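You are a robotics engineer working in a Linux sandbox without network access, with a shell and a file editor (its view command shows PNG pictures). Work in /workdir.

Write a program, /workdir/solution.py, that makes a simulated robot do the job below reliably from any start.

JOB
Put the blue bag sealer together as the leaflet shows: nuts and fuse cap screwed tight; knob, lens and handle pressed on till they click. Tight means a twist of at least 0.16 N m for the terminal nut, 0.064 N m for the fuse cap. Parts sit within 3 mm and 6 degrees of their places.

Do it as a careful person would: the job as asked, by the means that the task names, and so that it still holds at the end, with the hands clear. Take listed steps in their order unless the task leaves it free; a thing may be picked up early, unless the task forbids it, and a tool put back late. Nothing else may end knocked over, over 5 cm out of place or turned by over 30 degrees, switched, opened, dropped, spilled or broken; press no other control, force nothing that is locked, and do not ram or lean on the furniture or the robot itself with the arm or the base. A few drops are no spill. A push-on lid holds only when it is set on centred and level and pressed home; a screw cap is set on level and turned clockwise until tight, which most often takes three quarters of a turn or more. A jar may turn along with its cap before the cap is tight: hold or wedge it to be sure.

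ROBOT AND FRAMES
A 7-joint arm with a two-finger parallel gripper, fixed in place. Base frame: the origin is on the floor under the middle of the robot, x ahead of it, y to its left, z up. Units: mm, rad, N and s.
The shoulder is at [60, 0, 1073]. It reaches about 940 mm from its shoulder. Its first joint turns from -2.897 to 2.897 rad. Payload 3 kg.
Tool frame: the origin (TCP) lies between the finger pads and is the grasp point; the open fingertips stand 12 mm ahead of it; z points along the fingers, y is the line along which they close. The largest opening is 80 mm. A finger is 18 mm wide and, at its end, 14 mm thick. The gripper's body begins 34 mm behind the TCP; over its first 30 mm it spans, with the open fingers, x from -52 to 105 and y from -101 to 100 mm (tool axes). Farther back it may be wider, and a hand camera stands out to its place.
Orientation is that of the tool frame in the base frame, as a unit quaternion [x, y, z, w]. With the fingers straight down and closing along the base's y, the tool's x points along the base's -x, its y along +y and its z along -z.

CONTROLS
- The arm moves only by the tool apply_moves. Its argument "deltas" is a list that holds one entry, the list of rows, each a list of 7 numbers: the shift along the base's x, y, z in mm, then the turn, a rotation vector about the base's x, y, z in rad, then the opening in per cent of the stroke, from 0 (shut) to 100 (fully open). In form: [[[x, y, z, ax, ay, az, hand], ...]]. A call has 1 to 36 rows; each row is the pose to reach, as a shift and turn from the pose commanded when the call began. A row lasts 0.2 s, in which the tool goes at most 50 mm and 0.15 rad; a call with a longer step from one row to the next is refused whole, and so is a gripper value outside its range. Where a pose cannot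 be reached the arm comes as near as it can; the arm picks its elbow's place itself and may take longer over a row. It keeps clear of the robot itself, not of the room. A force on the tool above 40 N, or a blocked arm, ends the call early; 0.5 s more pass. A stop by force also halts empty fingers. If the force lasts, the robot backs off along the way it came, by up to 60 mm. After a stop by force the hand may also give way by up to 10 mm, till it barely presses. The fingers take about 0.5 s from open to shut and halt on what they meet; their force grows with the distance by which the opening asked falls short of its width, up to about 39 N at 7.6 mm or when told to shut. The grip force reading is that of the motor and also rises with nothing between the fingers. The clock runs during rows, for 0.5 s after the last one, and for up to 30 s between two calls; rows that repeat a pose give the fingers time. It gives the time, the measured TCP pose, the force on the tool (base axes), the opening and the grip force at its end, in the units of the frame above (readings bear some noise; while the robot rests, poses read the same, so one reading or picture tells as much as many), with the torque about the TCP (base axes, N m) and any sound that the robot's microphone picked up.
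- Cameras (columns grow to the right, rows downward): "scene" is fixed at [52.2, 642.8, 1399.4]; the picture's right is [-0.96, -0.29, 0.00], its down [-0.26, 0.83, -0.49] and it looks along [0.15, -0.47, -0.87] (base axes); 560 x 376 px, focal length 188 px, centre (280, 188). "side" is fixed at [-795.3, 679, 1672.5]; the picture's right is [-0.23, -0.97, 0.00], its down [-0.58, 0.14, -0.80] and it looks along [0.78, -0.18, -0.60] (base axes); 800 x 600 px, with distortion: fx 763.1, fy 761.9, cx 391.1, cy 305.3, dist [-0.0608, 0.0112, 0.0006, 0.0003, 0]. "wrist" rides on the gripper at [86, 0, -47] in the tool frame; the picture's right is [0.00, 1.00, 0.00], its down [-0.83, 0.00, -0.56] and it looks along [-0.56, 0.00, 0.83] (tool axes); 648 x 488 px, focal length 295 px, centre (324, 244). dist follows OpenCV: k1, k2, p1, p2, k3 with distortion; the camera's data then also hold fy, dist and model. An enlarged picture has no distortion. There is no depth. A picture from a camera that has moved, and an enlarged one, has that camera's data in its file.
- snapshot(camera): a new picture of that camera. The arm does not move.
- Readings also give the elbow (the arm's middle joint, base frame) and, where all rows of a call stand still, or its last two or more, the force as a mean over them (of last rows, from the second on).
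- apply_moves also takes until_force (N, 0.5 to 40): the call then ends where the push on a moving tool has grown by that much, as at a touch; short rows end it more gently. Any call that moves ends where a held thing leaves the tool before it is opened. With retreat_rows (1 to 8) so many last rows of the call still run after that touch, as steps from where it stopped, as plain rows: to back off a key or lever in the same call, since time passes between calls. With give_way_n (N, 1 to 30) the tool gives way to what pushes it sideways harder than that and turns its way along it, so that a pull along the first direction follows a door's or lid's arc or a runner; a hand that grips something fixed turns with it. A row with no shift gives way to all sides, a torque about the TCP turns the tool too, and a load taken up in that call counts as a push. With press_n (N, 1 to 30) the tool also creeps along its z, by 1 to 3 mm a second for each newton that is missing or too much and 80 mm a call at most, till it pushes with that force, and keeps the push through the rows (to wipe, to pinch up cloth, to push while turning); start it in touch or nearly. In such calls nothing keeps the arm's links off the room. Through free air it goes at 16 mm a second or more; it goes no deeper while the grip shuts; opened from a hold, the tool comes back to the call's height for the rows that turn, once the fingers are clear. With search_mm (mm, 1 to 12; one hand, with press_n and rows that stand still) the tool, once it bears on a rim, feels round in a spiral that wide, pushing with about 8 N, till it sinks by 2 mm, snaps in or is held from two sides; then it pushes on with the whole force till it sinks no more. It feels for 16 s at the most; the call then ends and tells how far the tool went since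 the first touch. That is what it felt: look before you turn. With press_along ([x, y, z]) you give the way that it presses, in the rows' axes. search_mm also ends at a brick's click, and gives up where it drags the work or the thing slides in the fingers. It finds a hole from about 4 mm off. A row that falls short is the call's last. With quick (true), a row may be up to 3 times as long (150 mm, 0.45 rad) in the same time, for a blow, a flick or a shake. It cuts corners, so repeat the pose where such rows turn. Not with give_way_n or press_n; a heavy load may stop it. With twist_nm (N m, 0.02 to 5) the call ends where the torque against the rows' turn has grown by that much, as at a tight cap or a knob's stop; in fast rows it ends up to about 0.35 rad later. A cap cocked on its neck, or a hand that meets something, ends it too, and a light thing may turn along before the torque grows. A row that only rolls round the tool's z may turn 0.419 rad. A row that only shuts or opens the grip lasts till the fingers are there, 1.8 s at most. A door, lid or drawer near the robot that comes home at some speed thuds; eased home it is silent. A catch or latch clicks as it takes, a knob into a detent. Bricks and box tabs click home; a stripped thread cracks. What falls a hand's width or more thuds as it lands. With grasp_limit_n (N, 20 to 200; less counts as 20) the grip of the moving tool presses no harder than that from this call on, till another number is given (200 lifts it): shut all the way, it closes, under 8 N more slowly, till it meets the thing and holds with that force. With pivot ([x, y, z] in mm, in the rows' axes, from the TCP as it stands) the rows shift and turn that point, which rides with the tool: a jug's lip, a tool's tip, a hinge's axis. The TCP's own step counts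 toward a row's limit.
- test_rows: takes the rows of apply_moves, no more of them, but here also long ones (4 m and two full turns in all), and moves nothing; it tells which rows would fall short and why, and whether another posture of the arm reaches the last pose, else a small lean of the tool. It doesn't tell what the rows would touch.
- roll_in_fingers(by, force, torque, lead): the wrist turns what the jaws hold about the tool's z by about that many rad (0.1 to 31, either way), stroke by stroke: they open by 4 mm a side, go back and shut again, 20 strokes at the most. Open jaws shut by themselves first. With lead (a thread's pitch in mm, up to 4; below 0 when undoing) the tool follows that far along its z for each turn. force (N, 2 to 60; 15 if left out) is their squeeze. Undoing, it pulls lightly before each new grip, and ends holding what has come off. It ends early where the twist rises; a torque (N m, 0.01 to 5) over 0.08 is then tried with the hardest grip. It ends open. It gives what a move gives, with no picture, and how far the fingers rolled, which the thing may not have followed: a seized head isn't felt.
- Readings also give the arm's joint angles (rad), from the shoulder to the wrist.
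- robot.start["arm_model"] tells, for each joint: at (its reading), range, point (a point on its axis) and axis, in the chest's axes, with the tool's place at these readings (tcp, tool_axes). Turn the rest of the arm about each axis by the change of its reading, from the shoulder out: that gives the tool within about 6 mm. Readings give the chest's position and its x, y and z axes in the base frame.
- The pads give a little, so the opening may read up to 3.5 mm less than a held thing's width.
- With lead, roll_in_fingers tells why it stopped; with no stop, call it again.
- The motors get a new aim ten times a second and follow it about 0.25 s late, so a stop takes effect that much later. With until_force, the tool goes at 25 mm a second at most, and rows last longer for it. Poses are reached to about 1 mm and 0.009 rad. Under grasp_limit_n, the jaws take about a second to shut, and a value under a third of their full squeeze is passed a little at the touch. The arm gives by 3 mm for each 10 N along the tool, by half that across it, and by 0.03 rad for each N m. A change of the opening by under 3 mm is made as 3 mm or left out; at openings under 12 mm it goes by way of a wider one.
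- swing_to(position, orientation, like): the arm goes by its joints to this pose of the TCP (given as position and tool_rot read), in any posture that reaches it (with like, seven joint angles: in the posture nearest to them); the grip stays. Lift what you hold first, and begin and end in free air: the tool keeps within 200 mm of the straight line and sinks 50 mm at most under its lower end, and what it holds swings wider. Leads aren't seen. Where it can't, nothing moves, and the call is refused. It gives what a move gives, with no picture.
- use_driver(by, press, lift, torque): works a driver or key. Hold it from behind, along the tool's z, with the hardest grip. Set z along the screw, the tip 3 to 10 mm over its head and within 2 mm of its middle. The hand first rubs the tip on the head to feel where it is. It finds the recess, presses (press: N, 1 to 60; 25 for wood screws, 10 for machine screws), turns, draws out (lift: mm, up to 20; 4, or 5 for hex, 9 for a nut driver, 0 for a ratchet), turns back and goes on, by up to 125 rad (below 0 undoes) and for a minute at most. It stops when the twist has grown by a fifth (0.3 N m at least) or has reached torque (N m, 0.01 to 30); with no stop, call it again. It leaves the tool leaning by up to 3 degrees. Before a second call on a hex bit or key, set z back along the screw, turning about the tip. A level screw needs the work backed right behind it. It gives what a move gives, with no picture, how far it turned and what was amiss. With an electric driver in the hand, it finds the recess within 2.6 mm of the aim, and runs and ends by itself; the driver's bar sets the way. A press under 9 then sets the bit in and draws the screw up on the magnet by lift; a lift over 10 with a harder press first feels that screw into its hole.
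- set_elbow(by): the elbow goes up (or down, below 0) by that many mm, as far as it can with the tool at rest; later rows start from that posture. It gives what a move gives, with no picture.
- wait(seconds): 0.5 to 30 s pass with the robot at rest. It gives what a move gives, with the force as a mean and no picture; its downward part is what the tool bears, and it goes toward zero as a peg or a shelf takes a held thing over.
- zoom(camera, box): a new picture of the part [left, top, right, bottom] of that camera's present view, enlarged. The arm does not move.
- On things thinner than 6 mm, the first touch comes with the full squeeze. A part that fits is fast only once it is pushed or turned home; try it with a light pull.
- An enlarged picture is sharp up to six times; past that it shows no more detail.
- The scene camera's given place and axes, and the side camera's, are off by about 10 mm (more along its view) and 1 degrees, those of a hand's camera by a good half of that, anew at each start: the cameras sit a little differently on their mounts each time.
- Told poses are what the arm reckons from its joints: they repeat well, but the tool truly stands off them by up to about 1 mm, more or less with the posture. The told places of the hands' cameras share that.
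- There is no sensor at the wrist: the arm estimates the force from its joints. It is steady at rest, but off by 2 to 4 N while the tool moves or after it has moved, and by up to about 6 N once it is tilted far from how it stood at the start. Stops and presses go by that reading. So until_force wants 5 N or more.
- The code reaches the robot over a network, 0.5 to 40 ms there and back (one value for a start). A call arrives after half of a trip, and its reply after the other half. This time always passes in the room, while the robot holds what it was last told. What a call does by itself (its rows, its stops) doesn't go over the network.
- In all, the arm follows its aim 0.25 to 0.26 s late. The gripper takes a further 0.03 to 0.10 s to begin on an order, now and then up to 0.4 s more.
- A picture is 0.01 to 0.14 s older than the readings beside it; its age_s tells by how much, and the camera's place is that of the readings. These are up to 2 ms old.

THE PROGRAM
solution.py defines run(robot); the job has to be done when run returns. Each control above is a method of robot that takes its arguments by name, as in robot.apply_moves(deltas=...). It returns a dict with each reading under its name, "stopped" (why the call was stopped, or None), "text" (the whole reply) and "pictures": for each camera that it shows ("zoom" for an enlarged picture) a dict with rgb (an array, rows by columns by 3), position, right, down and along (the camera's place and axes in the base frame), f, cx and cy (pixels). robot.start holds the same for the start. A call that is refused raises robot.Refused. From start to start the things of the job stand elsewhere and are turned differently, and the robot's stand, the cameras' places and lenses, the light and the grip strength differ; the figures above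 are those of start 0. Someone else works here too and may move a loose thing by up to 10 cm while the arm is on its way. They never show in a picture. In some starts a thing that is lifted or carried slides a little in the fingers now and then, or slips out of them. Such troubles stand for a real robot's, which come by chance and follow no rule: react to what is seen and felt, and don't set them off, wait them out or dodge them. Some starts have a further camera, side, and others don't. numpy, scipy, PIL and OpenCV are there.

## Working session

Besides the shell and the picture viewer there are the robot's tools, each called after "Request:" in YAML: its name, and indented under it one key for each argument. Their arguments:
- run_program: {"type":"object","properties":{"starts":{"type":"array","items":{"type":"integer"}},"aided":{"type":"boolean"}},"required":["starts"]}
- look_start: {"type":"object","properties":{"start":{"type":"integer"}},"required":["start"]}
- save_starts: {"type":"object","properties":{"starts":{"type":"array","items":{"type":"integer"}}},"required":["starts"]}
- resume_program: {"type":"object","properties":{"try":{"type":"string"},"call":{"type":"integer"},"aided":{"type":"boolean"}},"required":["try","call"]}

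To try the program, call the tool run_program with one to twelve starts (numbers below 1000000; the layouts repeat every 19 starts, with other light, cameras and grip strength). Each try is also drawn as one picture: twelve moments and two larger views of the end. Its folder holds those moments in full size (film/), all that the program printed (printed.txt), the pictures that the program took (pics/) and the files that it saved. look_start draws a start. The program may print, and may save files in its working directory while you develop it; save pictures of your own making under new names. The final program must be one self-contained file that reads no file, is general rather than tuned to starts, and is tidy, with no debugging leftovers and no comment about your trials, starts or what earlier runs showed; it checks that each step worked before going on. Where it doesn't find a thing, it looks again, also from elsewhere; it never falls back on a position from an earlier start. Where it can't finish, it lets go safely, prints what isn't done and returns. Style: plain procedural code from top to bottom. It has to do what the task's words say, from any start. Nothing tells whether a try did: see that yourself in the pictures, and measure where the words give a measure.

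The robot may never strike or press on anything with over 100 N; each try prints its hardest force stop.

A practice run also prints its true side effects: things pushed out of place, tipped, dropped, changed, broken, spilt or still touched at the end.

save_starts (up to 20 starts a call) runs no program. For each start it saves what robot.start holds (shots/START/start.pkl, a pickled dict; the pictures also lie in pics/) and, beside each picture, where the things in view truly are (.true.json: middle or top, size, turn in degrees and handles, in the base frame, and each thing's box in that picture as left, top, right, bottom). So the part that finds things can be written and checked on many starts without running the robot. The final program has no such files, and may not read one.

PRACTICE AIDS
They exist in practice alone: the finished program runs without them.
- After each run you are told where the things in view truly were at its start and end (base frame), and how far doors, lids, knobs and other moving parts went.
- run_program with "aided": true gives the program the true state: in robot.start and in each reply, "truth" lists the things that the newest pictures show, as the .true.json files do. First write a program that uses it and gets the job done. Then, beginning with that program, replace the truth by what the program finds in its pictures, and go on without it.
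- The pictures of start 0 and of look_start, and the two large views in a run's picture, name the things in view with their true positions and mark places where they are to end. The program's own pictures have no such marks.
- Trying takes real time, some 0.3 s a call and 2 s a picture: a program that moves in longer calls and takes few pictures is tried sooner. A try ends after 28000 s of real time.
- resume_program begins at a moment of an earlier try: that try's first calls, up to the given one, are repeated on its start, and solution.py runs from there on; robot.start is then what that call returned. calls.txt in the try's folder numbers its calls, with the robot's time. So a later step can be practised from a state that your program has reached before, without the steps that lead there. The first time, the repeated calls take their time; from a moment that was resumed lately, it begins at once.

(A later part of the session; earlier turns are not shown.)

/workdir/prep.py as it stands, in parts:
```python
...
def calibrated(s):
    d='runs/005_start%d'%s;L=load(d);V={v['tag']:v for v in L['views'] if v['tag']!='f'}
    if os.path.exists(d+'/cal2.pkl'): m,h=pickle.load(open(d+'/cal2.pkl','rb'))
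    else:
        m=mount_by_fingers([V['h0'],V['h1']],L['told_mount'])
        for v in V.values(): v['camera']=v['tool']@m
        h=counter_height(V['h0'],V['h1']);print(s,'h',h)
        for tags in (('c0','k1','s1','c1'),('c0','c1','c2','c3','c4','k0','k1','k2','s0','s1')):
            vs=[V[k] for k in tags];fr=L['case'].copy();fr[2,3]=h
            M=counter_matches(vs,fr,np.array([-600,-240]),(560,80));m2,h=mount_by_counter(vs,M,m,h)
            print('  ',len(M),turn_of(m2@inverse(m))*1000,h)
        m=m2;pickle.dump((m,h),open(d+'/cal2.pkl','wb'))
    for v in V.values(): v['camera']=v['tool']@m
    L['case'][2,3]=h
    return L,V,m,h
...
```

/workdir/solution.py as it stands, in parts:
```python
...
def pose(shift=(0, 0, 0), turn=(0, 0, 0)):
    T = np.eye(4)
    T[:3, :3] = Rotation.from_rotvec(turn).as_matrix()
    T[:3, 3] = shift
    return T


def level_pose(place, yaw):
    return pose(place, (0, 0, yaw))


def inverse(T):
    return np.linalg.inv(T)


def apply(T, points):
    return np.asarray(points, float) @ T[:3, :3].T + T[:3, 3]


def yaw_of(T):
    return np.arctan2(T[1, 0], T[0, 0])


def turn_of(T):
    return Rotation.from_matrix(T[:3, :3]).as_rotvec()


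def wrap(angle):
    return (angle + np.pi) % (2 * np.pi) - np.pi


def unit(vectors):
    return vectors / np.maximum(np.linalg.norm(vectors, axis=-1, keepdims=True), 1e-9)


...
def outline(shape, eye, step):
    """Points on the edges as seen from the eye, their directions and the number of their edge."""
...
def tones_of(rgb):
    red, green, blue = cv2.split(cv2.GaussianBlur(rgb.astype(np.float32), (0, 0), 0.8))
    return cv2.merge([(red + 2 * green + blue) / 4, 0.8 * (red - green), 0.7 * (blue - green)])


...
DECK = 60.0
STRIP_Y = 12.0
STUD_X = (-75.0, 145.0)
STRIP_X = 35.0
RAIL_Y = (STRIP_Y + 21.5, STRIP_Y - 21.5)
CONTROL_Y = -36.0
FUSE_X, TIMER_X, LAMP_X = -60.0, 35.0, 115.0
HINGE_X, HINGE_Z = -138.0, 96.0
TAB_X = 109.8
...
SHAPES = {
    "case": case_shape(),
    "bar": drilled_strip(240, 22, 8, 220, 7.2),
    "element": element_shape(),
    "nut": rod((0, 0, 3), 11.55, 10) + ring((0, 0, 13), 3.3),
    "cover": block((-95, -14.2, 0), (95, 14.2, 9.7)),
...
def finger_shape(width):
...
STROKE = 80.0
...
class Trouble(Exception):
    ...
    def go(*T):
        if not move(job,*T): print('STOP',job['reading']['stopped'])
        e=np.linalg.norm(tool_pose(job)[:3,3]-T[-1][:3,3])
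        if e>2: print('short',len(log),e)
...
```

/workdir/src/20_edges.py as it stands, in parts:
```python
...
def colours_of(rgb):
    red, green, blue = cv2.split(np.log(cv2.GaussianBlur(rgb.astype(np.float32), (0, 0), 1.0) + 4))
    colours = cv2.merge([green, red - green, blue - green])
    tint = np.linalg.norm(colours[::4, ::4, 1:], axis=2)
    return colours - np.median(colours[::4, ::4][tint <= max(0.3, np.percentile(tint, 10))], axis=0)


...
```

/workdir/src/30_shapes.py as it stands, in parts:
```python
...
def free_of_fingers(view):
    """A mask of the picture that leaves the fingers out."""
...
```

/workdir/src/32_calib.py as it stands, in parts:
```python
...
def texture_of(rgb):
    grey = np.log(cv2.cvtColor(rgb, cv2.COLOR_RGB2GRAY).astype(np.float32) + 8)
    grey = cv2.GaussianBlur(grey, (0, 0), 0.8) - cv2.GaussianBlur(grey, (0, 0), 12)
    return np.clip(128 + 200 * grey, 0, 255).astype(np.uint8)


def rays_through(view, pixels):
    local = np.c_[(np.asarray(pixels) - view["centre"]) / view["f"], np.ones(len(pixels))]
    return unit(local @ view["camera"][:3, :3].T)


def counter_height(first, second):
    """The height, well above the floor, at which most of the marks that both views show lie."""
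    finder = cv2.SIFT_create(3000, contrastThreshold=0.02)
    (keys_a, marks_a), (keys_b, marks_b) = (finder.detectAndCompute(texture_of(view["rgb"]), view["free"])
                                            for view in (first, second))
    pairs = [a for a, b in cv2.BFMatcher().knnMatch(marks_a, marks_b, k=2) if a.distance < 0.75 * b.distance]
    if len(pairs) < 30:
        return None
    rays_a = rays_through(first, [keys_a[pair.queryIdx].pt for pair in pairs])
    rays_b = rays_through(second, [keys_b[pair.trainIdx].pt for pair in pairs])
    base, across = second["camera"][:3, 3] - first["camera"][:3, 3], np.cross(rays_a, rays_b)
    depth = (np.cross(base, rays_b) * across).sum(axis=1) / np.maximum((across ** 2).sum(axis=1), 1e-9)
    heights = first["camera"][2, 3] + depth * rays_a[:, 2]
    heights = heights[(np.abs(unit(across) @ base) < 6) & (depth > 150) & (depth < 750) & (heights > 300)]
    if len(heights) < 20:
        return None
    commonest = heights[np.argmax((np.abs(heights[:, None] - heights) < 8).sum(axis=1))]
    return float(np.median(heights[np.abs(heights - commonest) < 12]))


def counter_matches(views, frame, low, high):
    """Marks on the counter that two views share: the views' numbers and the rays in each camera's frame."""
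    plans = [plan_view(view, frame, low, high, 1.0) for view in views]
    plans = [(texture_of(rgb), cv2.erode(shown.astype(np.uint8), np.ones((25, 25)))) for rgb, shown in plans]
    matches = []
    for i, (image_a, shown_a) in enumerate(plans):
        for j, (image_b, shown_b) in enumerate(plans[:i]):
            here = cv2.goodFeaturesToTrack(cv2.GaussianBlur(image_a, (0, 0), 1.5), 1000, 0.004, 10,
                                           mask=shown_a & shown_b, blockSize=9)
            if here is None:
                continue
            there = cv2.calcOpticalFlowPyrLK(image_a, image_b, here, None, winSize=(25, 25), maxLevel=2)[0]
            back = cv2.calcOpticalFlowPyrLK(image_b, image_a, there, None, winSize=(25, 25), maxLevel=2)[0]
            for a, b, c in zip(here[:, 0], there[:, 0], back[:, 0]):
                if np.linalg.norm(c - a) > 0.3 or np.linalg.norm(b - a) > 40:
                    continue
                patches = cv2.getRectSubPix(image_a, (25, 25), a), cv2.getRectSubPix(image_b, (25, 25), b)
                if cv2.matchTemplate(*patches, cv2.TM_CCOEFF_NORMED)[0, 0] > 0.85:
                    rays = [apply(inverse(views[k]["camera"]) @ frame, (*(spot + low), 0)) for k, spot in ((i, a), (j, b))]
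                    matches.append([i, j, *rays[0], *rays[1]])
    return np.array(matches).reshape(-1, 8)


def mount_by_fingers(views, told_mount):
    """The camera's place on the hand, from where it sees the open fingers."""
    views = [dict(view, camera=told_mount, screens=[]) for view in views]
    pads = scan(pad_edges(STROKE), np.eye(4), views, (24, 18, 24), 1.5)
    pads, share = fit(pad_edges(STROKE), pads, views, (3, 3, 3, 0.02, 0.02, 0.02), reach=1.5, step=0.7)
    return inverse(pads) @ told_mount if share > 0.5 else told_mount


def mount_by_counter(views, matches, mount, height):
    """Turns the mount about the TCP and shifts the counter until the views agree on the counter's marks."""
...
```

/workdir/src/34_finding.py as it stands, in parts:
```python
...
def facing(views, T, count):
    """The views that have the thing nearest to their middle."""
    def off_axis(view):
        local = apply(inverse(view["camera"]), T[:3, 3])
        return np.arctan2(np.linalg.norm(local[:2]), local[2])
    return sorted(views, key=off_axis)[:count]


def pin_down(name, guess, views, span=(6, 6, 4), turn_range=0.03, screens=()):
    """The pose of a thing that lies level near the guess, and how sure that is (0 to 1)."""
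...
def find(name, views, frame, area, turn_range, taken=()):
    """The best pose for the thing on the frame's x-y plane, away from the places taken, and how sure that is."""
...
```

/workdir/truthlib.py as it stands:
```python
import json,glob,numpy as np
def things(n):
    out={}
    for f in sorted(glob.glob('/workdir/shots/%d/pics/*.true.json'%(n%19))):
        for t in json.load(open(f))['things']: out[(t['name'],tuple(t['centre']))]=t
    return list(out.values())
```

```bash
cd /workdir && ./py - <<'E'
s=open('src/32_calib.py').read()
a=s.index('def counter_height');b=s.index('def counter_matches')
s=s[:a]+'''def matched_points(first, second):
    """The places of the marks that both views show."""
    finder = cv2.SIFT_create(3000, contrastThreshold=0.02)
    (keys_a, marks_a), (keys_b, marks_b) = (finder.detectAndCompute(texture_of(view["rgb"]), view["free"])
                                            for view in (first, second))
    if min(len(keys_a), len(keys_b)) < 10:
        return np.zeros((0, 3))
    pairs = [a for a, b in cv2.BFMatcher().knnMatch(marks_a, marks_b, k=2) if a.distance < 0.75 * b.distance]
    rays_a = rays_through(first, np.reshape([keys_a[pair.queryIdx].pt for pair in pairs], (-1, 2)))
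    rays_b = rays_through(second, np.reshape([keys_b[pair.trainIdx].pt for pair in pairs], (-1, 2)))
    base, across = second["camera"][:3, 3] - first["camera"][:3, 3], np.cross(rays_a, rays_b)
    depth = (np.cross(base, rays_b) * across).sum(axis=1) / np.maximum((across ** 2).sum(axis=1), 1e-9)
    sound = (np.abs(unit(across) @ base) < 3) & (depth > 150) & (depth < 750)
    return first["camera"][:3, 3] + depth[sound, None] * rays_a[sound]


def counter_height(points):
    """The height, well above the floor, at which most of the points lie."""
    heights = points[points[:, 2] > 300, 2]
    if len(heights) < 20:
        return None
    commonest = heights[np.argmax((np.abs(heights[:, None] - heights) < 8).sum(axis=1))]
    return float(np.median(heights[np.abs(heights - commonest) < 12]))


def leaflet_points(points):
    """Points all over the leaflet that leans behind the case, from marks in the case's frame."""
    x, y, z = points[((points > (0, 70, 20)) & (points < (430, 350, 300))).all(axis=1)].T
    usual = np.array([80.0, 0.0, 0.58])
    plane = least_squares(lambda p: np.r_[p[0] + p[1] * x + p[2] * z - y, (p - usual) * (0.01, 20, 20)],
                          usual, loss="soft_l1", f_scale=2.0).x
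    x, z = (grid.ravel() for grid in np.meshgrid(np.arange(0, 450, 8), np.arange(24, 200, 4)))
    return np.c_[x, plane[0] + plane[1] * x + plane[2] * z, z]


'''+s[b:]
open('src/32_calib.py','w').write(s)
s=open('prep.py').read()
s=s.replace("counter_height(V['h0'],V['h1'])","counter_height(matched_points(V['h0'],V['h1']))")
open('prep.py','w').write(s)
E
cat > src/40_robot.py <<'E'


# ---------------------------------------------------------------- moving the arm
# "job" is a dict with the robot, its last reading, the opening it was last told, and what is known so far.

SHOULDER = np.array([60.0, 0.0, 1073.0])
FINGERTIP = 12.0
TRAVEL_HEIGHT = 160.0
TOUCH = 8.0


class Trouble(Exception):
    """A step did not work out."""


def hand_pose(place, heading, pitch=0.0):
    """Fingers down, with the camera looking along the heading; pitch turns the camera's view downward."""
    return level_pose(place, heading) @ pose(turn=(0, np.pi + pitch, 0))


def shifted(T, shift):
    return pose(shift) @ T


def raised(T, height):
    return shifted(T, (0, 0, height))


def heading_of(T):
    return np.arctan2(-T[0, 1], T[1, 1])


def azimuth_of(place):
    return np.arctan2(place[1] - SHOULDER[1], place[0] - SHOULDER[0])


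def wrist_angle(T):
    """The hand's heading against the arm's, counted from the middle of the last joint's range."""
    return wrap(heading_of(T) - azimuth_of(T[:3, 3]) - np.pi / 4)


def within_reach(T):
    outward = T[:3, 3] - SHOULDER
    wrist = outward - 207 * T[:3, 2] - 88 * unit(outward - T[:3, 2] * (outward @ T[:3, 2]))
    return 215 < np.linalg.norm(wrist) < 708 and abs(wrist_angle(T)) < 2.75


def tool_pose(job):
    T = pose(job["reading"]["position"])
    T[:3, :3] = Rotation.from_quat(job["reading"]["tool_rot"]).as_matrix()
    return T


def path_between(start, end, pace, turn_pace):
    """Poses from start to end, turning the way round that the wrist can go."""
    shift = end[:3, 3] - start[:3, 3]
    spin = wrist_angle(end) - wrist_angle(start) + wrap(azimuth_of(end[:3, 3]) - azimuth_of(start[:3, 3]))
    lean = turn_of(inverse(start) @ level_pose((0, 0, 0), -spin) @ end)
    count = max(1, int(np.ceil(max(np.linalg.norm(shift) / pace, np.hypot(spin, np.linalg.norm(lean)) / turn_pace))))
    poses = []
    for share in np.arange(1, count + 1) / count:
        T = level_pose((0, 0, 0), share * spin) @ start @ pose(turn=share * lean)
        T[:3, 3] = start[:3, 3] + share * shift
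        poses.append(T)
    return poses


def command(job, control, **arguments):
    job["reading"] = getattr(job["robot"], control)(**arguments)
    return job["reading"]


def move(job, *targets, pace=40.0, turn_pace=0.14, **options):
    """Goes through the target poses at the pace (mm a row). Returns whether it got there without a stop."""
    poses = []
    for target in targets:
        poses += path_between(poses[-1] if poses else tool_pose(job), target, pace, turn_pace) + [target]
    while poses:
        here, rows = tool_pose(job), []
        poses = path_between(here, poses[0], 48.0, 0.148) + poses[1:]
        for T in poses[:36]:
            turn = turn_of(T @ inverse(here))
            if np.linalg.norm(turn) > 2.8:
                break
            rows.append([float(value) for value in (*(T[:3, 3] - here[:3, 3]), *turn, job["opening"])])
        if command(job, "apply_moves", deltas=[rows], **options)["stopped"]:
            return False
        poses = poses[len(rows):]
    return True


def stay(job, rows, **options):
    return command(job, "apply_moves", deltas=[[[0.0] * 6 + [job["opening"]]] * rows], **options)


def set_opening(job, width, **options):
    """Opens or shuts the fingers to the width in mm; returns the width they come to."""
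    job["opening"] = float(np.clip(100 * width / STROKE, 0, 100))
    return stay(job, 2, **options)["width"]


def at_height(job, T, height):
    """The pose straight above or below T, that far over the counter."""
    return raised(T, job["case"][2, 3] + height - T[2, 3])


def travel(job, target, turn_first=False):
    """Goes up, over everything on the counter, and down to the target."""
    here = tool_pose(job)
    stops = [at_height(job, T, TRAVEL_HEIGHT) for T in (here, target)]
    stops = [stop for stop, T in zip(stops, (here, target)) if stop[2, 3] > T[2, 3] + 1]
    if turn_first:
        stops.insert(1, shifted(target, (stops[0] if stops else here)[:3, 3] - target[:3, 3]))
    return move(job, *stops, target)


# ---------------------------------------------------------------- the hand camera

def told_camera(picture):
    T = pose(picture["position"])
    T[:3, :3] = Rotation.from_matrix(np.c_[picture["right"], picture["down"], picture["along"]]).as_matrix()
    return T


def take_view(job):
    """A picture from the hand camera, with all that is needed to measure in it."""
    picture = job["robot"].snapshot(camera="wrist")["pictures"]["wrist"]
    tool = told_camera(picture) @ inverse(job["told_mount"])
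    view = {"rgb": picture["rgb"], "tones": tones_of(picture["rgb"]), "colours": colours_of(picture["rgb"]),
            "f": picture["f"], "centre": np.array([picture["cx"], picture["cy"]]) - 0.5,
            "tool": tool, "screens": [(finger_shape(job["reading"]["width"]), tool)]}
    set_mount([view], job["mount"])
    return view


def set_mount(views, mount):
    for view in views:
        view["camera"] = view["tool"] @ mount
        view["free"] = free_of_fingers(view)


def viewpoint(job, target, heading, pitch, distance):
    """The hand's pose from which the camera looks straight at the target."""
    T = hand_pose((0, 0, 0), heading, pitch)
    camera = T @ job["mount"]
    return shifted(T, target - camera[:3, 3] - distance * camera[:3, 2])
E
cat > src/50_survey.py <<'E'


# ---------------------------------------------------------------- surveying the counter

SURE = 0.42

# Where in the case's frame things are looked for first, how high they lie, and how far they may be turned.
STRIP_TRAY = (((-560, -240), (-170, 120)), 12, 0.3)
FRONT = (((-250, -240), (250, -50)), 0, 0.5)
KNOB_TRAY = (((140, -240), (520, 120)), 3, np.pi)
HOMES = {"bar": STRIP_TRAY, "element": STRIP_TRAY, "cover": STRIP_TRAY, "rail": STRIP_TRAY, "arm": FRONT,
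         "nut": KNOB_TRAY, "stand": KNOB_TRAY, "cap": KNOB_TRAY, "knob": KNOB_TRAY, "lens": KNOB_TRAY,
         "handle": KNOB_TRAY, "pin": (KNOB_TRAY[0], 18, 0.5), "tray": (KNOB_TRAY[0], 0, 0.5)}


def find_case(job):
    """Sweeps the camera round the robot until it sees the case; returns the views taken."""
    first = azimuth_of(tool_pose(job)[:3, 3])
    way = 0.35 if first < 0.45 else -0.35
    views, points = [], np.zeros((0, 3))
    for step in (0, 1, 2, 3, 4, 1.5, -1, -2, -3):
        azimuth = np.clip(first + step * way, -2.5, 2.5)
        move(job, hand_pose(SHOULDER + (380 * np.cos(azimuth), 380 * np.sin(azimuth), -30), azimuth))
        views.append(take_view(job))
        if len(views) < 2:
            continue
        job["mount"] = mount_by_fingers(views, job["told_mount"])
        set_mount(views, job["mount"])
        points = np.vstack([points, matched_points(*views[-2:])])
        height = counter_height(points)
        if height is None:
            continue
        frame = level_pose((*SHOULDER[:2], height), azimuth - np.pi / 2)
        job["case"], sure = find("case", views[-3:], frame, ((-600, 200), (600, 900)), np.pi / 2)
        if sure > 0.55:
            return views
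    raise Trouble("the sealer's case is not in sight")


def look_at(job, x, y, turn, pitch, distance):
    """A view of a spot in the case's frame, from the front turned by that much."""
    target, heading = apply(job["case"], (x, y, 0)), yaw_of(job["case"]) + np.pi / 2 + turn
    for extra in (0.0, 0.15, 0.3, -0.15, -0.3):
        T = viewpoint(job, target, heading, pitch + extra, distance)
        if within_reach(T):
            break
    travel(job, T)
    return take_view(job)


def look_over_counter(job, spots):
    """Takes views of the spots, beginning at the nearer end of their row."""
    here = apply(inverse(job["case"]), tool_pose(job)[:3, 3])
    if abs(spots[0][0] - here[0]) > abs(spots[-1][0] - here[0]):
        spots = spots[::-1]
    return [look_at(job, *spot) for spot in spots]


def places_taken(job, thing):
    return [other["pose"][:3, 3] for other in job["things"] if other is not thing and other["pose"] is not None]


def find_at_home(job, thing, views):
    area, height, turn_range = HOMES[thing["name"]]
    T, sure = find(thing["name"], views, raised(job["case"], height), area, turn_range, places_taken(job, thing))
    thing["pose"] = T if sure > SURE else None


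def survey(job):
    """Finds the case, settles the camera's mount and the counter's height, and finds the loose parts."""
    high_views = find_case(job)
    views = look_over_counter(job, [(340, -80, 0.0, 0.3, 270), (280, -70, 0.9, 0.1, 290), (60, -80, -0.7, 0.2, 290),
                                    (-20, -70, 0.0, 0.0, 290), (-320, -70, 0.0, 0.2, 290), (-370, -70, 1.0, 0.25, 290)])
    matches = counter_matches(views, job["case"], np.array([-600, -240]), (560, 80))
    if len(matches) > 40:
        job["mount"], job["case"][2, 3] = mount_by_counter(views, matches, job["mount"], job["case"][2, 3])
    set_mount(views + high_views, job["mount"])
    job["case"], _ = pin_down("case", job["case"], facing(views, job["case"], 3), (6, 6, 0), 0.02)
    marks = [matched_points(a, b) for a, b in zip(high_views + views, (high_views + views)[1:])]
    job["leaflet"] = apply(job["case"], leaflet_points(apply(inverse(job["case"]), np.vstack(marks))))
    for thing in job["things"]:
        if thing["name"] == "fuse":
            stand = named(job, "stand")["pose"]
            thing["pose"] = None if stand is None else stand.copy()
        else:
            find_at_home(job, thing, views)
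E
cat > src/60_fetch.py <<'E'


# ---------------------------------------------------------------- fetching a part

# How each part is gripped: its width, the room left beside each finger, and the TCP's place in its frame.
GRIPS = {
    "bar": (22, 5, (45, 0, 13)), "element": (6, 5, (80, 0, 8.5)), "cover": (28.4, 5, (30, 0, 14.5)),
    "rail": (13, 5, (30, 0, 17)), "nut": (23, 5, (0, 0, 15.5)), "fuse": (6.2, 5, (0, 0, 32)),
    "cap": (23.3, 5, (0, 0, 24)), "knob": (25, 5, (0, 0, 16)), "lens": (17, 5, (0, 0, 15)),
    "arm": (36, 6, (35, 0, 29)), "pin": (16, 5, (0, -3, 3)), "handle": (46, 5, (0, 0, 17)),
}


def named(job, name):
    return next(thing for thing in job["things"] if thing["name"] == name)


def grip_choices(name):
    """The ways to grip a part: the hand's pose in the part's frame, the width there, and a cost."""
    width, _, place = GRIPS[name]
    if not PERIODS[name]:
        return [(hand_pose(np.add(place, (0, 0, lift)), heading), width, 0.5 * lift)
                for heading in np.arange(24) * np.pi / 12 for lift in (0, 3)]
    if name == "pin":
        return [(hand_pose(place, np.pi / 2), width, 0)]
    if name == "arm":
        return [(hand_pose(place, np.pi), width, 0), (hand_pose((-60, 0, place[2]), 0), width, 2)]
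    if name == "handle":
        return [(hand_pose(place, quarter * np.pi / 2), 72 if quarter % 2 else width, 3 * (quarter % 2))
                for quarter in range(4)]
    return [(hand_pose(np.add(place, (0, 0, 3 * lean)), np.pi, -lean) @ level_pose((0, 0, 0), 0), width, 20 * lean + 1 * flip)
            if not flip else (level_pose((0, 0, 0), np.pi) @ hand_pose(np.add(place, (0, 0, 3 * lean)), np.pi, -lean), width, 20 * lean)
            for lean in (0, 0.06, 0.12, 0.18, 0.24) for flip in (0, 1)]


def obstacles(job, part):
    """Points on everything that the hand has to keep clear of."""
    above = np.array([0.0, 1.0, 1e4])
    others = [("case", job["case"])] + [(thing["name"], thing["pose"]) for thing in job["things"]
                                        if thing is not part and thing["pose"] is not None]
    return np.vstack([job["leaflet"]] + [apply(T, outline(SHAPES[name], above, 3.0)[0]) for name, T in others])


def clearance(hand, opening, points):
    """The least gap between the points and the hand as it comes down to that pose."""
    x, y, z = apply(inverse(hand), points).T
    gaps = [np.max([np.abs(x - middle) - half_x, np.abs(y) - half_y, z - front], axis=0).min()
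            for middle, half_x, half_y, front in ((0, 9, opening / 2 + 14, FINGERTIP), (0, 11, opening / 2 + 28, -8),
                                                  (0, 35, 101, -34), (26.5, 78.5, 45, -34))]
    return min(gaps)


def choose_grip(job, part):
    """The best hand pose in the part's frame, the part's width between the fingers and the opening to come with."""
    points, front, ranked = obstacles(job, part), yaw_of(job["case"]) + np.pi / 2, []
    for grip, width, cost in grip_choices(part["name"]):
        hand, opening = part["pose"] @ grip, min(STROKE, width + 2 * GRIPS[part["name"]][1])
        if within_reach(hand) and within_reach(seat_for(job, part, inverse(grip)) @ grip):
            cost += 0.5 * abs(wrap(heading_of(hand) - front - 0.4)) - min(clearance(hand, opening, points), 7.0)
            ranked.append((cost, grip, width, opening))
    if not ranked:
        raise Trouble(f"the {part['label']} is out of reach")
    return min(ranked, key=lambda choice: choice[0])[1:]


def seat_for(job, part, held):
    """The part's seat, turned in the way that suits the hand best among those that fit."""
    seat = job["case"] @ part["seat"]
    period = PERIODS[part["name"]]
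    turn = wrap(yaw_of(job["case"]) + part["heading"] - heading_of(seat @ inverse(held)))
    return seat @ pose(turn=(0, 0, period * np.round(turn / period) if period else turn))


def screens_for(job, part):
    stand = named(job, "stand")["pose"]
    return [(SHAPES["stand"], stand)] if part["name"] == "fuse" and stand is not None else []


def look_closely(job, part, views):
    """Takes one more view of a loose part and corrects its pose; returns whether it is still there."""
    views.append(take_view(job))
    T, sure = pin_down(part["name"], part["pose"], views, (6, 6, 2), screens=screens_for(job, part))
    _, still = pin_down(part["name"], T, views[-1:], (0, 0, 0), 0.0, screens_for(job, part))
    if min(sure, still) > 0.8 * SURE:
        part["pose"] = T
        return True
    return False


def grip_part(job, part):
    """Looks at the part on the way down and takes hold of it. Returns whether it is in the fingers."""
    views = []
    grip, width, opening = choose_grip(job, part)
    job["opening"] = STROKE and 100.0
    travel(job, at_height(job, part["pose"] @ grip, TRAVEL_HEIGHT))
    if not look_closely(job, part, views):
        return False
    hand = part["pose"] @ grip
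    move(job, raised(hand, 45))
    if not look_closely(job, part, views):
        return False
    hand = part["pose"] @ grip
    job["opening"] = 100 * opening / STROKE
    move(job, raised(hand, 28), pace=8)
    move(job, hand, pace=5, until_force=TOUCH)
    move(job, hand, until_force=TOUCH)
    got = set_opening(job, 0)
    job["held"] = inverse(tool_pose(job)) @ part["pose"]
    job["held"][1, 3] = inverse(grip)[1, 3]
    job["held"][:3, :3] = inverse(grip)[:3, :3]
    return width - 4.5 < got < width + 2


def see_held(job, part, view):
    """Corrects where the part sits in the fingers; returns how well it shows there."""
    shape = SHAPES[part["name"]]
    along = np.abs(job["held"][1, :3])
    freedom = np.r_[np.where(along > 0.7, 0.3, 1.0), np.where(along > 0.7, 0.02, 0.004)]
    if not PERIODS[part["name"]]:
        freedom = np.array([1, 1, 0.5, 0.005, 0.005, 0])
    T, share = fit(shape, view["tool"] @ job["held"], [view], freedom, step=0.8)
    job["held"] = inverse(view["tool"]) @ T
    return share


def see_case(job, view, held=()):
    """Corrects the case's pose for the arm's present posture; returns how well it shows."""
    screens = [(SHAPES[thing["name"]], thing["pose"]) for thing in job["things"] if thing.get("done")] + list(held)
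    T, share = fit(SHAPES["case"], job["case"], [view], (1, 1, 0.5, 0.0005, 0.0005, 0.003), screens=screens)
    if share > 0.4:
        job["case"] = T
    return share


def line_up(job, part, offset):
    """Brings the held part, by sight, to the offset from its seat (in the case's axes)."""
    for _ in range(4):
        view = take_view(job)
        see_held(job, part, view)
        see_case(job, view, [(SHAPES[part["name"]], view["tool"] @ job["held"])])
        hand = shifted(seat_for(job, part, job["held"]), job["case"][:3, :3] @ offset) @ inverse(job["held"])
        error = inverse(view["tool"]) @ hand
        if np.linalg.norm(error[:3, 3]) < 0.3 and np.linalg.norm(turn_of(error)) < 0.003:
            break
        move(job, tool_pose(job) @ error, pace=10)
E
cat > src/80_main.py <<'E'


# ---------------------------------------------------------------- the job

ALONG, ACROSS = np.pi, np.pi / 2

# The leaflet's steps: the part, its name in words, its seat in the case's frame and the hand's heading there.
STEPS = [
    ("bar", "insulating bar", (STRIP_X, STRIP_Y, DECK), ALONG),
    ("element", "heating element", (STRIP_X, STRIP_Y, DECK + 8), ALONG),
    ("nut", "terminal nut by the hinge", (STUD_X[0], STRIP_Y, DECK + 9), ACROSS),
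    ("nut", "terminal nut at the free end", (STUD_X[1], STRIP_Y, DECK + 9), ACROSS),
    ("cover", "strip cover", (STRIP_X, STRIP_Y, DECK), ALONG),
    ("rail", "back clamp rail", (STRIP_X, RAIL_Y[0], DECK), ALONG),
    ("rail", "front clamp rail", (STRIP_X, RAIL_Y[1], DECK), ALONG),
    ("fuse", "fuse", (FUSE_X, CONTROL_Y, DECK), ACROSS),
    ("cap", "fuse cap", (FUSE_X, CONTROL_Y, DECK), ACROSS),
    ("knob", "timer knob", (TIMER_X, CONTROL_Y, DECK + 2), ACROSS),
    ("lens", "lamp lens", (LAMP_X, CONTROL_Y, DECK + 1), ACROSS),
    ("arm", "pressure arm", (0, STRIP_Y, HINGE_Z - 25), ALONG),
    ("pin", "hinge pin", (HINGE_X, STRIP_Y - 30.2, HINGE_Z), ACROSS),
    ("handle", "handle", (TAB_X, STRIP_Y, HINGE_Z + 10), ALONG),
]


def new_job(robot):
    job = {"robot": robot, "reading": robot.start, "opening": 100.0}
    job["mount"] = job["told_mount"] = inverse(tool_pose(job)) @ told_camera(robot.start["pictures"]["wrist"])
    job["parts"] = [{"name": name, "label": label, "seat": pose(seat), "heading": heading, "pose": None, "done": False}
                    for name, label, seat, heading in STEPS]
    job["things"] = [{"name": name, "pose": None} for name in ("stand", "tray")] + job["parts"]
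    return job
E
cat > dev/common.py <<'E'


# ======== DEV ========
import pickle,time,os,sys
np.set_printoptions(suppress=True,linewidth=200,precision=2)
NAME={'blue sealer case':'case','insulating bar':'bar','heating element':'element','clamp rail':'rail','strip cover':'cover','ceramic fuse':'fuse','blue pressure arm':'arm','hinge pin':'pin','terminal nut':'nut','fuse cap':'cap','timer knob':'knob','lamp lens':'lens','arm handle':'handle','knob tray':'tray'}
DEV=dict(n=0,views=[],fits=[],job=None,truth=None,verbose=True)
class Spy:
    def __init__(s,r): s.r=r; s.start=r.start; s.Refused=r.Refused
    def __getattr__(s,k):
        f=getattr(s.r,k)
        def g(**a):
            o=f(**a); DEV['n']+=1
            if o.get('truth') is not None: DEV['truth']=o['truth']
            if k not in('snapshot','zoom'):
                opt={x:y for x,y in a.items() if x!='deltas'}
                txt=[l for l in o['text'].split('\n') if not l.split(':')[0].strip() in('t','position','tool_rot','wrist_force','ft_torque','width','finger_force','joint angles','elbow','mean force','chest position','chest axes',"joints allow a turn about the tool's z of",'truth','')]
                if k!='apply_moves' or opt or o['stopped'] or len(txt)>1 or DEV.get('all'):
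                    j=DEV['job']; p=apply(inverse(j['case']),o['position']) if j and j.get('case') is not None and 'position' in o else ''
                    print('  #%d'%DEV['n'],k[:5],opt,p,'F',o.get('wrist_force'),'M',o.get('ft_torque'),'w',o.get('width'),'|',' '.join(txt)[:420])
            return o
        return g
_take=take_view
def take_view(job):
    v=_take(job); v['n']=DEV['n']; DEV['views'].append(v); return v
_fit=fit
def fit(shape,start,views,*a,**k):
    T,q=_fit(shape,start,views,*a,**k)
    nm=[n for n in SHAPES if SHAPES[n] is shape]
    DEV['fits'].append((nm[0] if nm else '?',T,q,[v['n'] for v in views],k.get('screens',()),sys._getframe(1).f_code.co_name))
    return T,q
def rel(T,ref):
    D=inverse(ref)@T; return '%s %s'%(D[:3,3],(turn_of(D)*1000).round(0))
_held=see_held
def see_held(job,part,view):
    b=job['held'].copy(); q=_held(job,part,view); print('   held#%d'%view['n'],part['name'],'%.2f'%q,rel(job['held'],b),end=' '); return q
_case=see_case
def see_case(job,view,*a):
    b=job['case'].copy(); q=_case(job,view,*a); print('case %.2f'%q,rel(job['case'],b)); return q
def truth(job,*names):
    tr=DEV['truth']
    if tr is None: return
    tr=tr['things'] if isinstance(tr,dict) else tr
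    for t in tr:
        if NAME.get(t['name']) in names:
            print('   TRUE',t['name'],apply(inverse(job['case']),t['centre']),'yaw',round(t['yaw']-np.degrees(yaw_of(job['case']))),'tilt',t['tilt'],np.array(t['foot_top_z'])-702,{k:v for k,v in t.items() if k not in('name','centre','size','yaw','tilt','foot_top_z','box')})
def save_state(job,tag):
    pickle.dump({k:v for k,v in job.items() if k not in('robot','reading')},open('state_%s.pkl'%tag,'wb')); print('== state',tag,'after call',DEV['n'],'t',job['reading']['t'])
def dump():
    out=[]
    for v in DEV['views']:
        w={k:x for k,x in v.items() if k not in('tones','colours','free','rgb')}; w['rgb']=cv2.imencode('.jpg',v['rgb'],[1,97,cv2.IMWRITE_JPEG_SAMPLING_FACTOR,cv2.IMWRITE_JPEG_SAMPLING_FACTOR_444])[1].tobytes(); out.append(w)
    pickle.dump(dict(views=out,fits=DEV['fits'],job={k:v for k,v in DEV['job'].items() if k not in('robot',)and k!='reading'}),open('log.pkl','wb'))
E
cat > dev/exp1.py <<'E'
def fetch_and_bring(job,part,h):
    print('##',part['label'])
    ok=grip_part(job,part); print('  gripped',ok,job['reading']['width'])
    move(job,raised(tool_pose(job),25),pace=8)
    hand=raised(seat_for(job,part,job['held']),h)@inverse(job['held'])
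    travel(job,raised(hand,10)); line_up(job,part,(0,0,h)); truth(job,part['name'])
def release(job,part):
    set_opening(job,job['reading']['width']+8); move(job,raised(tool_pose(job),45),pace=10); job['opening']=100.;stay(job,3)
    v=take_view(job); see_case(job,v); seat=job['case']@part['seat']
    T,q=fit(SHAPES[part['name']],seat,[v],(1,1,1,.002,.005,.005)); print('  result %.2f'%q,rel(T,seat)); part['pose']=T;part['done']=True; truth(job,part['name'])
def run(robot):
    robot=Spy(robot); job=DEV['job']=new_job(robot)
    try:
        print(robot.test_rows(deltas=[[[600,0,0,0,0,0,100]]]))
        survey(job); print('case',job['case'][:3,3],yaw_of(job['case']),'leaflet',apply(inverse(job['case']),job['leaflet'])[[0,56,-1]])
        for t in job['things']: print(t['name'],None if t['pose'] is None else rel(t['pose'],job['case']))
        save_state(job,'0')
        P=job['parts']
        for part,h,rel_h in ((P[0],24,0),(P[1],17,4.5)):
            fetch_and_bring(job,part,h)
            move(job,raised(tool_pose(job),rel_h-h),pace=3,until_force=TOUCH)
            v=take_view(job); see_held(job,part,v); print(rel(v['tool']@job['held'],job['case']@part['seat']))
            release(job,part)
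        save_state(job,'2')
        part=P[2]; fetch_and_bring(job,part,14)
        move(job,raised(tool_pose(job),-14),pace=2,until_force=6); take_view(job); truth(job,'nut')
        for c in ('side','scene'):
            try: robot.snapshot(camera=c)
            except robot.Refused as e: print(e)
        save_state(job,'2b')
        for k in range(2):
            command(job,'roll_in_fingers',by=12,force=20,torque=0.22,lead=1.5); take_view(job); truth(job,'nut')
    finally: dump()
E
cat > build.sh <<'E'
#!/bin/bash
# usage: build.sh [dev files]  -> solution.py
cd /workdir; cat $(ls src/*.py | sort) "$@" > solution.py; python3 -m py_compile solution.py
E
./build.sh dev/common.py dev/exp1.py
```

```text
(no output)
```

Request:
run_program:
  starts: [0]
  aided: true

```text
start 0: the program ran to its end; ended at 212 s after 91 calls; force stops 0; side effects: none; picture: runs/006_start0/film.png
truly, at the start (base frame, mm): blue sealer case middle [415.0, 491.0, 757.0], turned -47.0 degrees; insulating bar middle [45.0, 660.0, 718.0], turned -46.0 degrees; heating element middle [75.0, 689.0, 715.0], turned -46.0 degrees; clamp rail middle [139.0, 750.0, 718.0], turned -46.0 degrees; clamp rail middle [168.0, 778.0, 718.0], turned -46.0 degrees; strip cover middle [107.0, 720.0, 719.0], turned -46.0 degrees; ceramic fuse middle [584.0, 143.0, 722.0], turned -45.0 degrees; blue pressure arm middle [281.0, 419.0, 724.0], turned -58.0 degrees; hinge pin middle [672.0, 231.0, 720.0], turned -45.0 degrees; terminal nut middle [575.0, 211.0, 712.0], turned 85.0 degrees; terminal nut middle [544.0, 160.0, 712.0], turned -108.0 degrees; fuse cap middle [672.0, 279.0, 719.0], turned -53.0 degrees; timer knob middle [489.0, 176.0, 715.0], turned -154.0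 degrees; lamp lens middle [502.0, 239.0, 713.0], turned 150.0 degrees; arm handle middle [605.0, 308.0, 716.0], turned -45.0 degrees; knob tray middle [591.0, 235.0, 712.0], turned -45.0 degrees
truly, at the end (base frame, mm): blue sealer case middle [415.0, 491.0, 757.0], turned -47.0 degrees; insulating bar middle [448.0, 473.0, 766.0], turned -47.0 degrees; heating element middle [447.0, 474.0, 771.0], turned -47.0 degrees; clamp rail middle [140.0, 752.0, 718.0], turned -46.0 degrees; clamp rail middle [169.0, 780.0, 718.0], turned -46.0 degrees; strip cover middle [108.0, 722.0, 719.0], turned -46.0 degrees; ceramic fuse middle [584.0, 143.0, 722.0], turned -45.0 degrees; blue pressure arm middle [281.0, 419.0, 724.0], turned -58.0 degrees; hinge pin middle [672.0, 231.0, 720.0], turned -45.0 degrees; terminal nut middle [575.0, 211.0, 712.0], turned 85.0 degrees; terminal nut middle [373.0, 554.0, 780.0], turned -36.0 degrees; fuse cap middle [672.0, 279.0, 719.0], turned -53.0 degrees; timer knob middle [489.0, 176.0, 715.0], turned -154.0 degrees; lamp lens middle [502.0, 239.0, 713.0], turned 150.0 degrees; arm handle middle [605.0, 308.0, 716.0], turned -45.0 degrees; taped biscuit carton middle [526.0, 755.0, 822.0], turned -43.0 degrees
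4 [0.41 0.   0.04] [-0. -3. -1.] case 0.73 [ 0.02 -0.06  0.28] [0. 0. 0.]
   held#58 element 0.82 [-0.3   0.01  0.07] [0. 3. 0.] case 0.75 [ 0.01  0.03 -0.14] [ 0.  0. -0.]
   TRUE heating element [35.16 12.01 85.89] yaw 0 tilt 0 [86. 87.] {}
  #60 apply {'until_force': 8.0} [115.07  11.9   80.71] F [-1.4, 0.7, 1.0] M [0.13, -0.07, 0.23] w 4.6 | 
   held#61 element 0.69 [ 0.19 -0.01  0.25] [-0.  0.  1.] [-0.12 -0.22  4.88] [-3.  0.  3.]
case 0.77 [-0.06 -0.02 -0.19] [-0. -0. -1.]
  result 0.90 [ 0.06 -0.22  0.11] [ 0. -2.  4.]
   TRUE heating element [35.23 12.06 69.07] yaw 0 tilt 0 [68. 69.] {}
== state 2 after call 65 t 93.9
## terminal nut by the hinge
  #71 apply {'until_force': 8.0} [ 331.24 -129.3    18.32] F [-0.2, 0.5, 2.9] M [-0.03, -0.03, 0.2] w 33.0 | 
  #72 apply {'until_force': 8.0} [ 331.24 -129.3    18.42] F [-0.3, 0.5, 2.9] M [-0.03, -0.04, 0.2] w 33.0 | 
  gripped True 21.8
   held#76 nut 0.85 [-0.06 -0.16  0.77] [ 2. -1. -0.] case 0.72 [ 0.26 -0.1  -0.18] [-0. -0. -0.]
   held#78 nut 0.85 [-0.02 -0.14  0.09] [ 0. -1. -0.] case 0.66 [0.   0.15 0.09] [-0. -0.  1.]
   held#80 nut 0.79 [-0.01 -0.02  0.01] [ 0. -0. -0.] case 0.66 [-0.01  0.07  0.17] [-0. -0. -0.]
   held#82 nut 0.84 [ 0.   -0.01  0.  ] [-0. -1. -0.] case 0.66 [ 0.12 -0.33 -0.19] [-0. -0.  0.]
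   TRUE terminal nut [314.35 -72.55  10.02] yaw 132 tilt 0 [ 4. 17.] {}
   TRUE terminal nut [-75.44  10.46  89.23] yaw -45 tilt 0 [83. 96.] {}
  #84 apply {'until_force': 6} [-75.01  12.11  90.53] F [0.4, 0.1, 3.0] M [0.14, -0.18, 0.3] w 21.4 | stopped in row 5: the force on the tool changed by as much as was asked; the commanded pose now lies on the row's line, as far along as the tool got
   TRUE terminal nut [314.35 -72.55  10.02] yaw 132 tilt 0 [ 4. 17.] {}
   TRUE terminal nut [-74.76  11.2   82.23] yaw -48 tilt 0 [75. 88.] {}
== state 2b after call 87 t 116.5
  #88 roll_ {'by': 12, 'force': 20, 'torque': 0.22, 'lead': 1.5} [-74.98  11.4   90.03] F [-0.4, -0.6, -0.9] M [0.15, -0.23, 0.2] w 34.6 | fingers rolled: 12.008 strokes: 6
   TRUE terminal nut [314.35 -72.55  10.02] yaw 132 tilt 0 [ 4. 17.] {}
   TRUE terminal nut [-74.76  11.2   80.23] yaw -21 tilt 0 [73. 86.] {}
  #90 roll_ {'by': 12, 'force': 20, 'torque': 0.22, 'lead': 1.5} [-75.21  11.89  89.53] F [-1.6, 0.7, -1.3] M [0.07, -0.18, -0.15] w 34.6 | fingers rolled: 12.008 strokes: 6
   TRUE terminal nut [314.35 -72.55  10.02] yaw 132 tilt 0 [ 4. 17.] {}
   TRUE terminal nut [-74.76  11.21  78.23] yaw 11 tilt 0 [71. 84.] {}
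```

```bash
cd /workdir; head -60 runs/006_start0/printed.txt | cut -c1-600; ls runs/006_start0/pics | tr '\n' ' ' | cut -c1-900
```

```text
  #1 test_ {}  F None M None w None | would fall short: row 1 (row 1: the arm is stretched; short by 159.0 mm and 0.0 rad; no clear posture reaches the last pose from here)
{'stopped': None, 'text': 'would fall short: row 1 (row 1: the arm is stretched; short by 159.0 mm and 0.0 rad; no clear posture reaches the last pose from here)', 'would fall short': 'row 1 (row 1: the arm is stretched; short by 159.0 mm and 0.0 rad; no clear posture reaches the last pose from here)', 'truth': [{'name': 'blue sealer case', 'centre': [415.0, 491.0, 757.0], 'size': [330.0, 105.0, 110.0], 'yaw': -47.0, 'tilt': 0, 'foot_top_z': [702.0, 812.0]}, {'name': 'insulating bar', 'centre': [45.0, 660.0, 718.0], 'size': [240.0, 22.0, 8.0], 'yaw': -46.0, 'tilt': 0, 'foot_top_z': [714.0, 722
case [415.15 491.72 701.69] -0.8252221558636011 leaflet [[ -0.    95.6   24.  ]
 [448.   138.99  24.  ]
 [448.   240.75 196.  ]]
stand [ 370.69 -112.62    4.54] [-0.  0. 40.]
tray [307.8  -45.31   0.4 ] [ 0. -1. 39.]
bar [-375.44 -157.09   12.78] [-0. -0. 17.]
element [-375.89 -115.37   13.28] [-0. -0. 16.]
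nut [ 330.48 -130.31    4.69] [0. 0. 0.]
nut [315.07 -72.76   4.16] [ 0. -0. -0.]
cover [-376.8   -71.16   12.03] [ 0. -0. 17.]
rail [-378.38   12.57   12.15] [ 0.  0. 17.]
rail [-377.6   -27.96   13.53] [ 0. -0. 17.]
fuse [ 370.69 -112.62    4.54] [-0.  0. 40.]
cap [330.42  45.16   4.62] [ 0. -0.  0.]
knob [ 281.7 -160.     5.7] [ 0. -0.  0.]
lens [ 244.49 -107.72    4.35] [-0.  0.  0.]
arm [ -37.34 -147.8     0.25] [   0.   -0. -181.]
pin [367.6  -15.33  16.82] [-0. -0. 28.]
handle [263.66  14.95   5.22] [-0.  1. 46.]
== state 0 after call 17 t 23.7
## insulating bar
  #23 apply {'until_force': 8.0} [-331.29 -156.97   24.76] F [0.6, -1.1, 4.0] M [0.39, -0.02, 0.29] w 32.3 | 
  #24 apply {'until_force': 8.0} [-331.01 -156.82   24.66] F [-0.4, -2.2, 5.2] M [0.34, 0.01, 0.19] w 32.3 | 
  gripped True 21.4
   held#28 bar 0.87 [0.09 0.29 0.06] [-1. -4. -8.] case 0.68 [ 0.12 -0.11  0.32] [ 0. -0.  1.]
   held#30 bar 0.86 [0.02 0.07 0.05] [-0.  0. -1.] case 0.67 [-0.01  0.23  0.  ] [ 0. -0. -1.]
   held#32 bar 0.85 [0.01 0.02 0.04] [-0.  0. -0.] case 0.68 [0.08 0.01 0.11] [ 0. -0.  0.]
   held#34 bar 0.87 [ 0.01 -0.    0.06] [-0.  0.  0.] case 0.67 [-0.11  0.04 -0.24] [ 0. -0.  0.]
   TRUE insulating bar [35.89 11.3  89.14] yaw 0 tilt 0 [84. 93.] {}
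  #36 apply {'until_force': 8.0} [80.18 11.93 74.17] F [-1.5, 1.2, 0.2] M [0.1, -0.29, 0.21] w 21.4 | 
   held#37 bar 0.85 [-0.04 -0.08  0.09] [-0.  3.  1.] [0.27 0.23 0.1 ] [-3.  0.  4.]
case 0.74 [ 0.14 -0.11  0.03] [ 0. -0. -1.]
  result 0.92 [ 0.51  0.26 -0.26] [0. 1. 4.]
   TRUE insulating bar [35.79 11.43 64.09] yaw 0 tilt 0 [60. 68.] {}
## heating element
  #47 apply {'until_force': 8.0} [-297.36 -111.1    19.86] F [-1.5, -1.6, 2.8] M [0.47, -0.33, 0.25] w 15.8 | 
  #48 apply {'until_force': 8.0} [-296.41 -111.7    19.86] F [-1.4, -0.6, 2.3] M [0.39, -0.22, 0.25] w 15.8 | 
  gripped True 5.0
   held#52 element 0.84 [0.54 0.   0.17] [-0. -6. -0.] case 0.78 [-0.04 -0.01  0.02] [ 0.  0. -0.]
   held#54 element 0.81 [-0.43  0.01  0.08] [0. 4. 0.] case 0.74 [-0.09  0.14  0.04] [0. 0. 0.]
   held#56 element 0.84 [0.41 0.   0.04] [-0. -3. -1.] case 0.73 [ 0.02 -0.06  0.28] [0. 0. 0.]
   held#58 element 0.82 [-0.3   0.01  0.07] [0. 3. 0.] case 0.75 [ 0.01  0.03 -0.14] [ 0.  0. -0.]
   TRUE heating element [35.16 12.01 85.89] yaw 0 tilt 0 [86. 87.] {}
  #60 apply {'until_force': 8.0} [115.07  11.9   80.71] F [-1.4, 0.7, 1.0] M [0.13, -0.07, 0.23] w 4.6 | 
   held#61 element 0.69 [ 0.19 -0.01  0.25] [-0.  0.  1.] [-0.12 -0.22  4.88] [-3.  0.  3.]
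case 0.77 [-0.06 -0.02 -0.19] [-0. -0. -1.]
  result 0.90 [ 0.06 -0.22  0.11] [ 0. -2.  4.]
   TRUE heating element [35.23 12.06 69.07] yaw 0 tilt 0 [68. 69.] {}
== state 2 after call 65 t 93.9
## terminal nut by the hinge
  #71 apply {'until_force': 8.0} [ 331.24 -129.3    18.32] F [-0.2, 0.5, 2.9] M [-0.03, -0.03, 0.2] w 33.0 | 
  #72 apply {'until_force': 8.0} [ 331.24 -129.3    18.42] F [-0.3, 0.5, 2.9] M [-0.03, -0.04, 0.2] w 33.0 | 
  gripped True 21.8
   held#76 nut 0.85 [-0.06 -0.16  0.77] [ 2. -1. -0.] case 0.72 [ 0.26 -0.1  -0.18] [-0. -0. -0.]
   held#78 nut 0.85 [-0.02 -0.14  0.09] [ 0. -1. -0.] case 0.66 [0.   0.15 0.09] [-0. -0.  1.]
   held#80 nut 0.79 [-0.01 -0.02  0.01] [ 0. -0. -0.] case 0.66 [-0.01  0.07  0.17] [-0. -0. -0.]
   held#82 nut 0.84 [ 0.   -0.01  0.  ] [-0. -1. -0.] case 0.66 [ 0.12 -0.33 -0.19] [-0. -0.  0.]
   TRUE terminal nut [314.35 -72.55  10.02] yaw 132 tilt 0 [ 4. 17.] {}
000_scene.json 000_scene.png 000_side.json 000_side.png 000_wrist.json 000_wrist.png 003_wrist.json 003_wrist.png 005_wrist.json 005_wrist.png 008_wrist.json 008_wrist.png 010_wrist.json 010_wrist.png 013_wrist.json 013_wrist.png 015_wrist.json 015_wrist.png 017_wrist.json 017_wrist.png 020_wrist.json 020_wrist.png 023_wrist.json 023_wrist.png 025_wrist.json 025_wrist.png 034_wrist.json 034_wrist.png 036_wrist.json 036_wrist.png 038_wrist.json 038_wrist.png 040_wrist.json 040_wrist.png 044_wrist.json 044_wrist.png 048_wrist.json 048_wrist.png 051_wrist.json 051_wrist.png 053_wrist.json 053_wrist.png 062_wrist.json 062_wrist.png 064_wrist.json 064_wrist.png 066_wrist.json 066_wrist.png 068_wrist.json 068_wrist.png 072_wrist.json 072_wrist.png 076_wrist.json 076_wrist.png 079_wrist.json 079_wrist.png 081_wrist.json 081_wrist.png 090_wrist.json 090_wrist.png 092_wrist.json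 092_wrist.png 094
```

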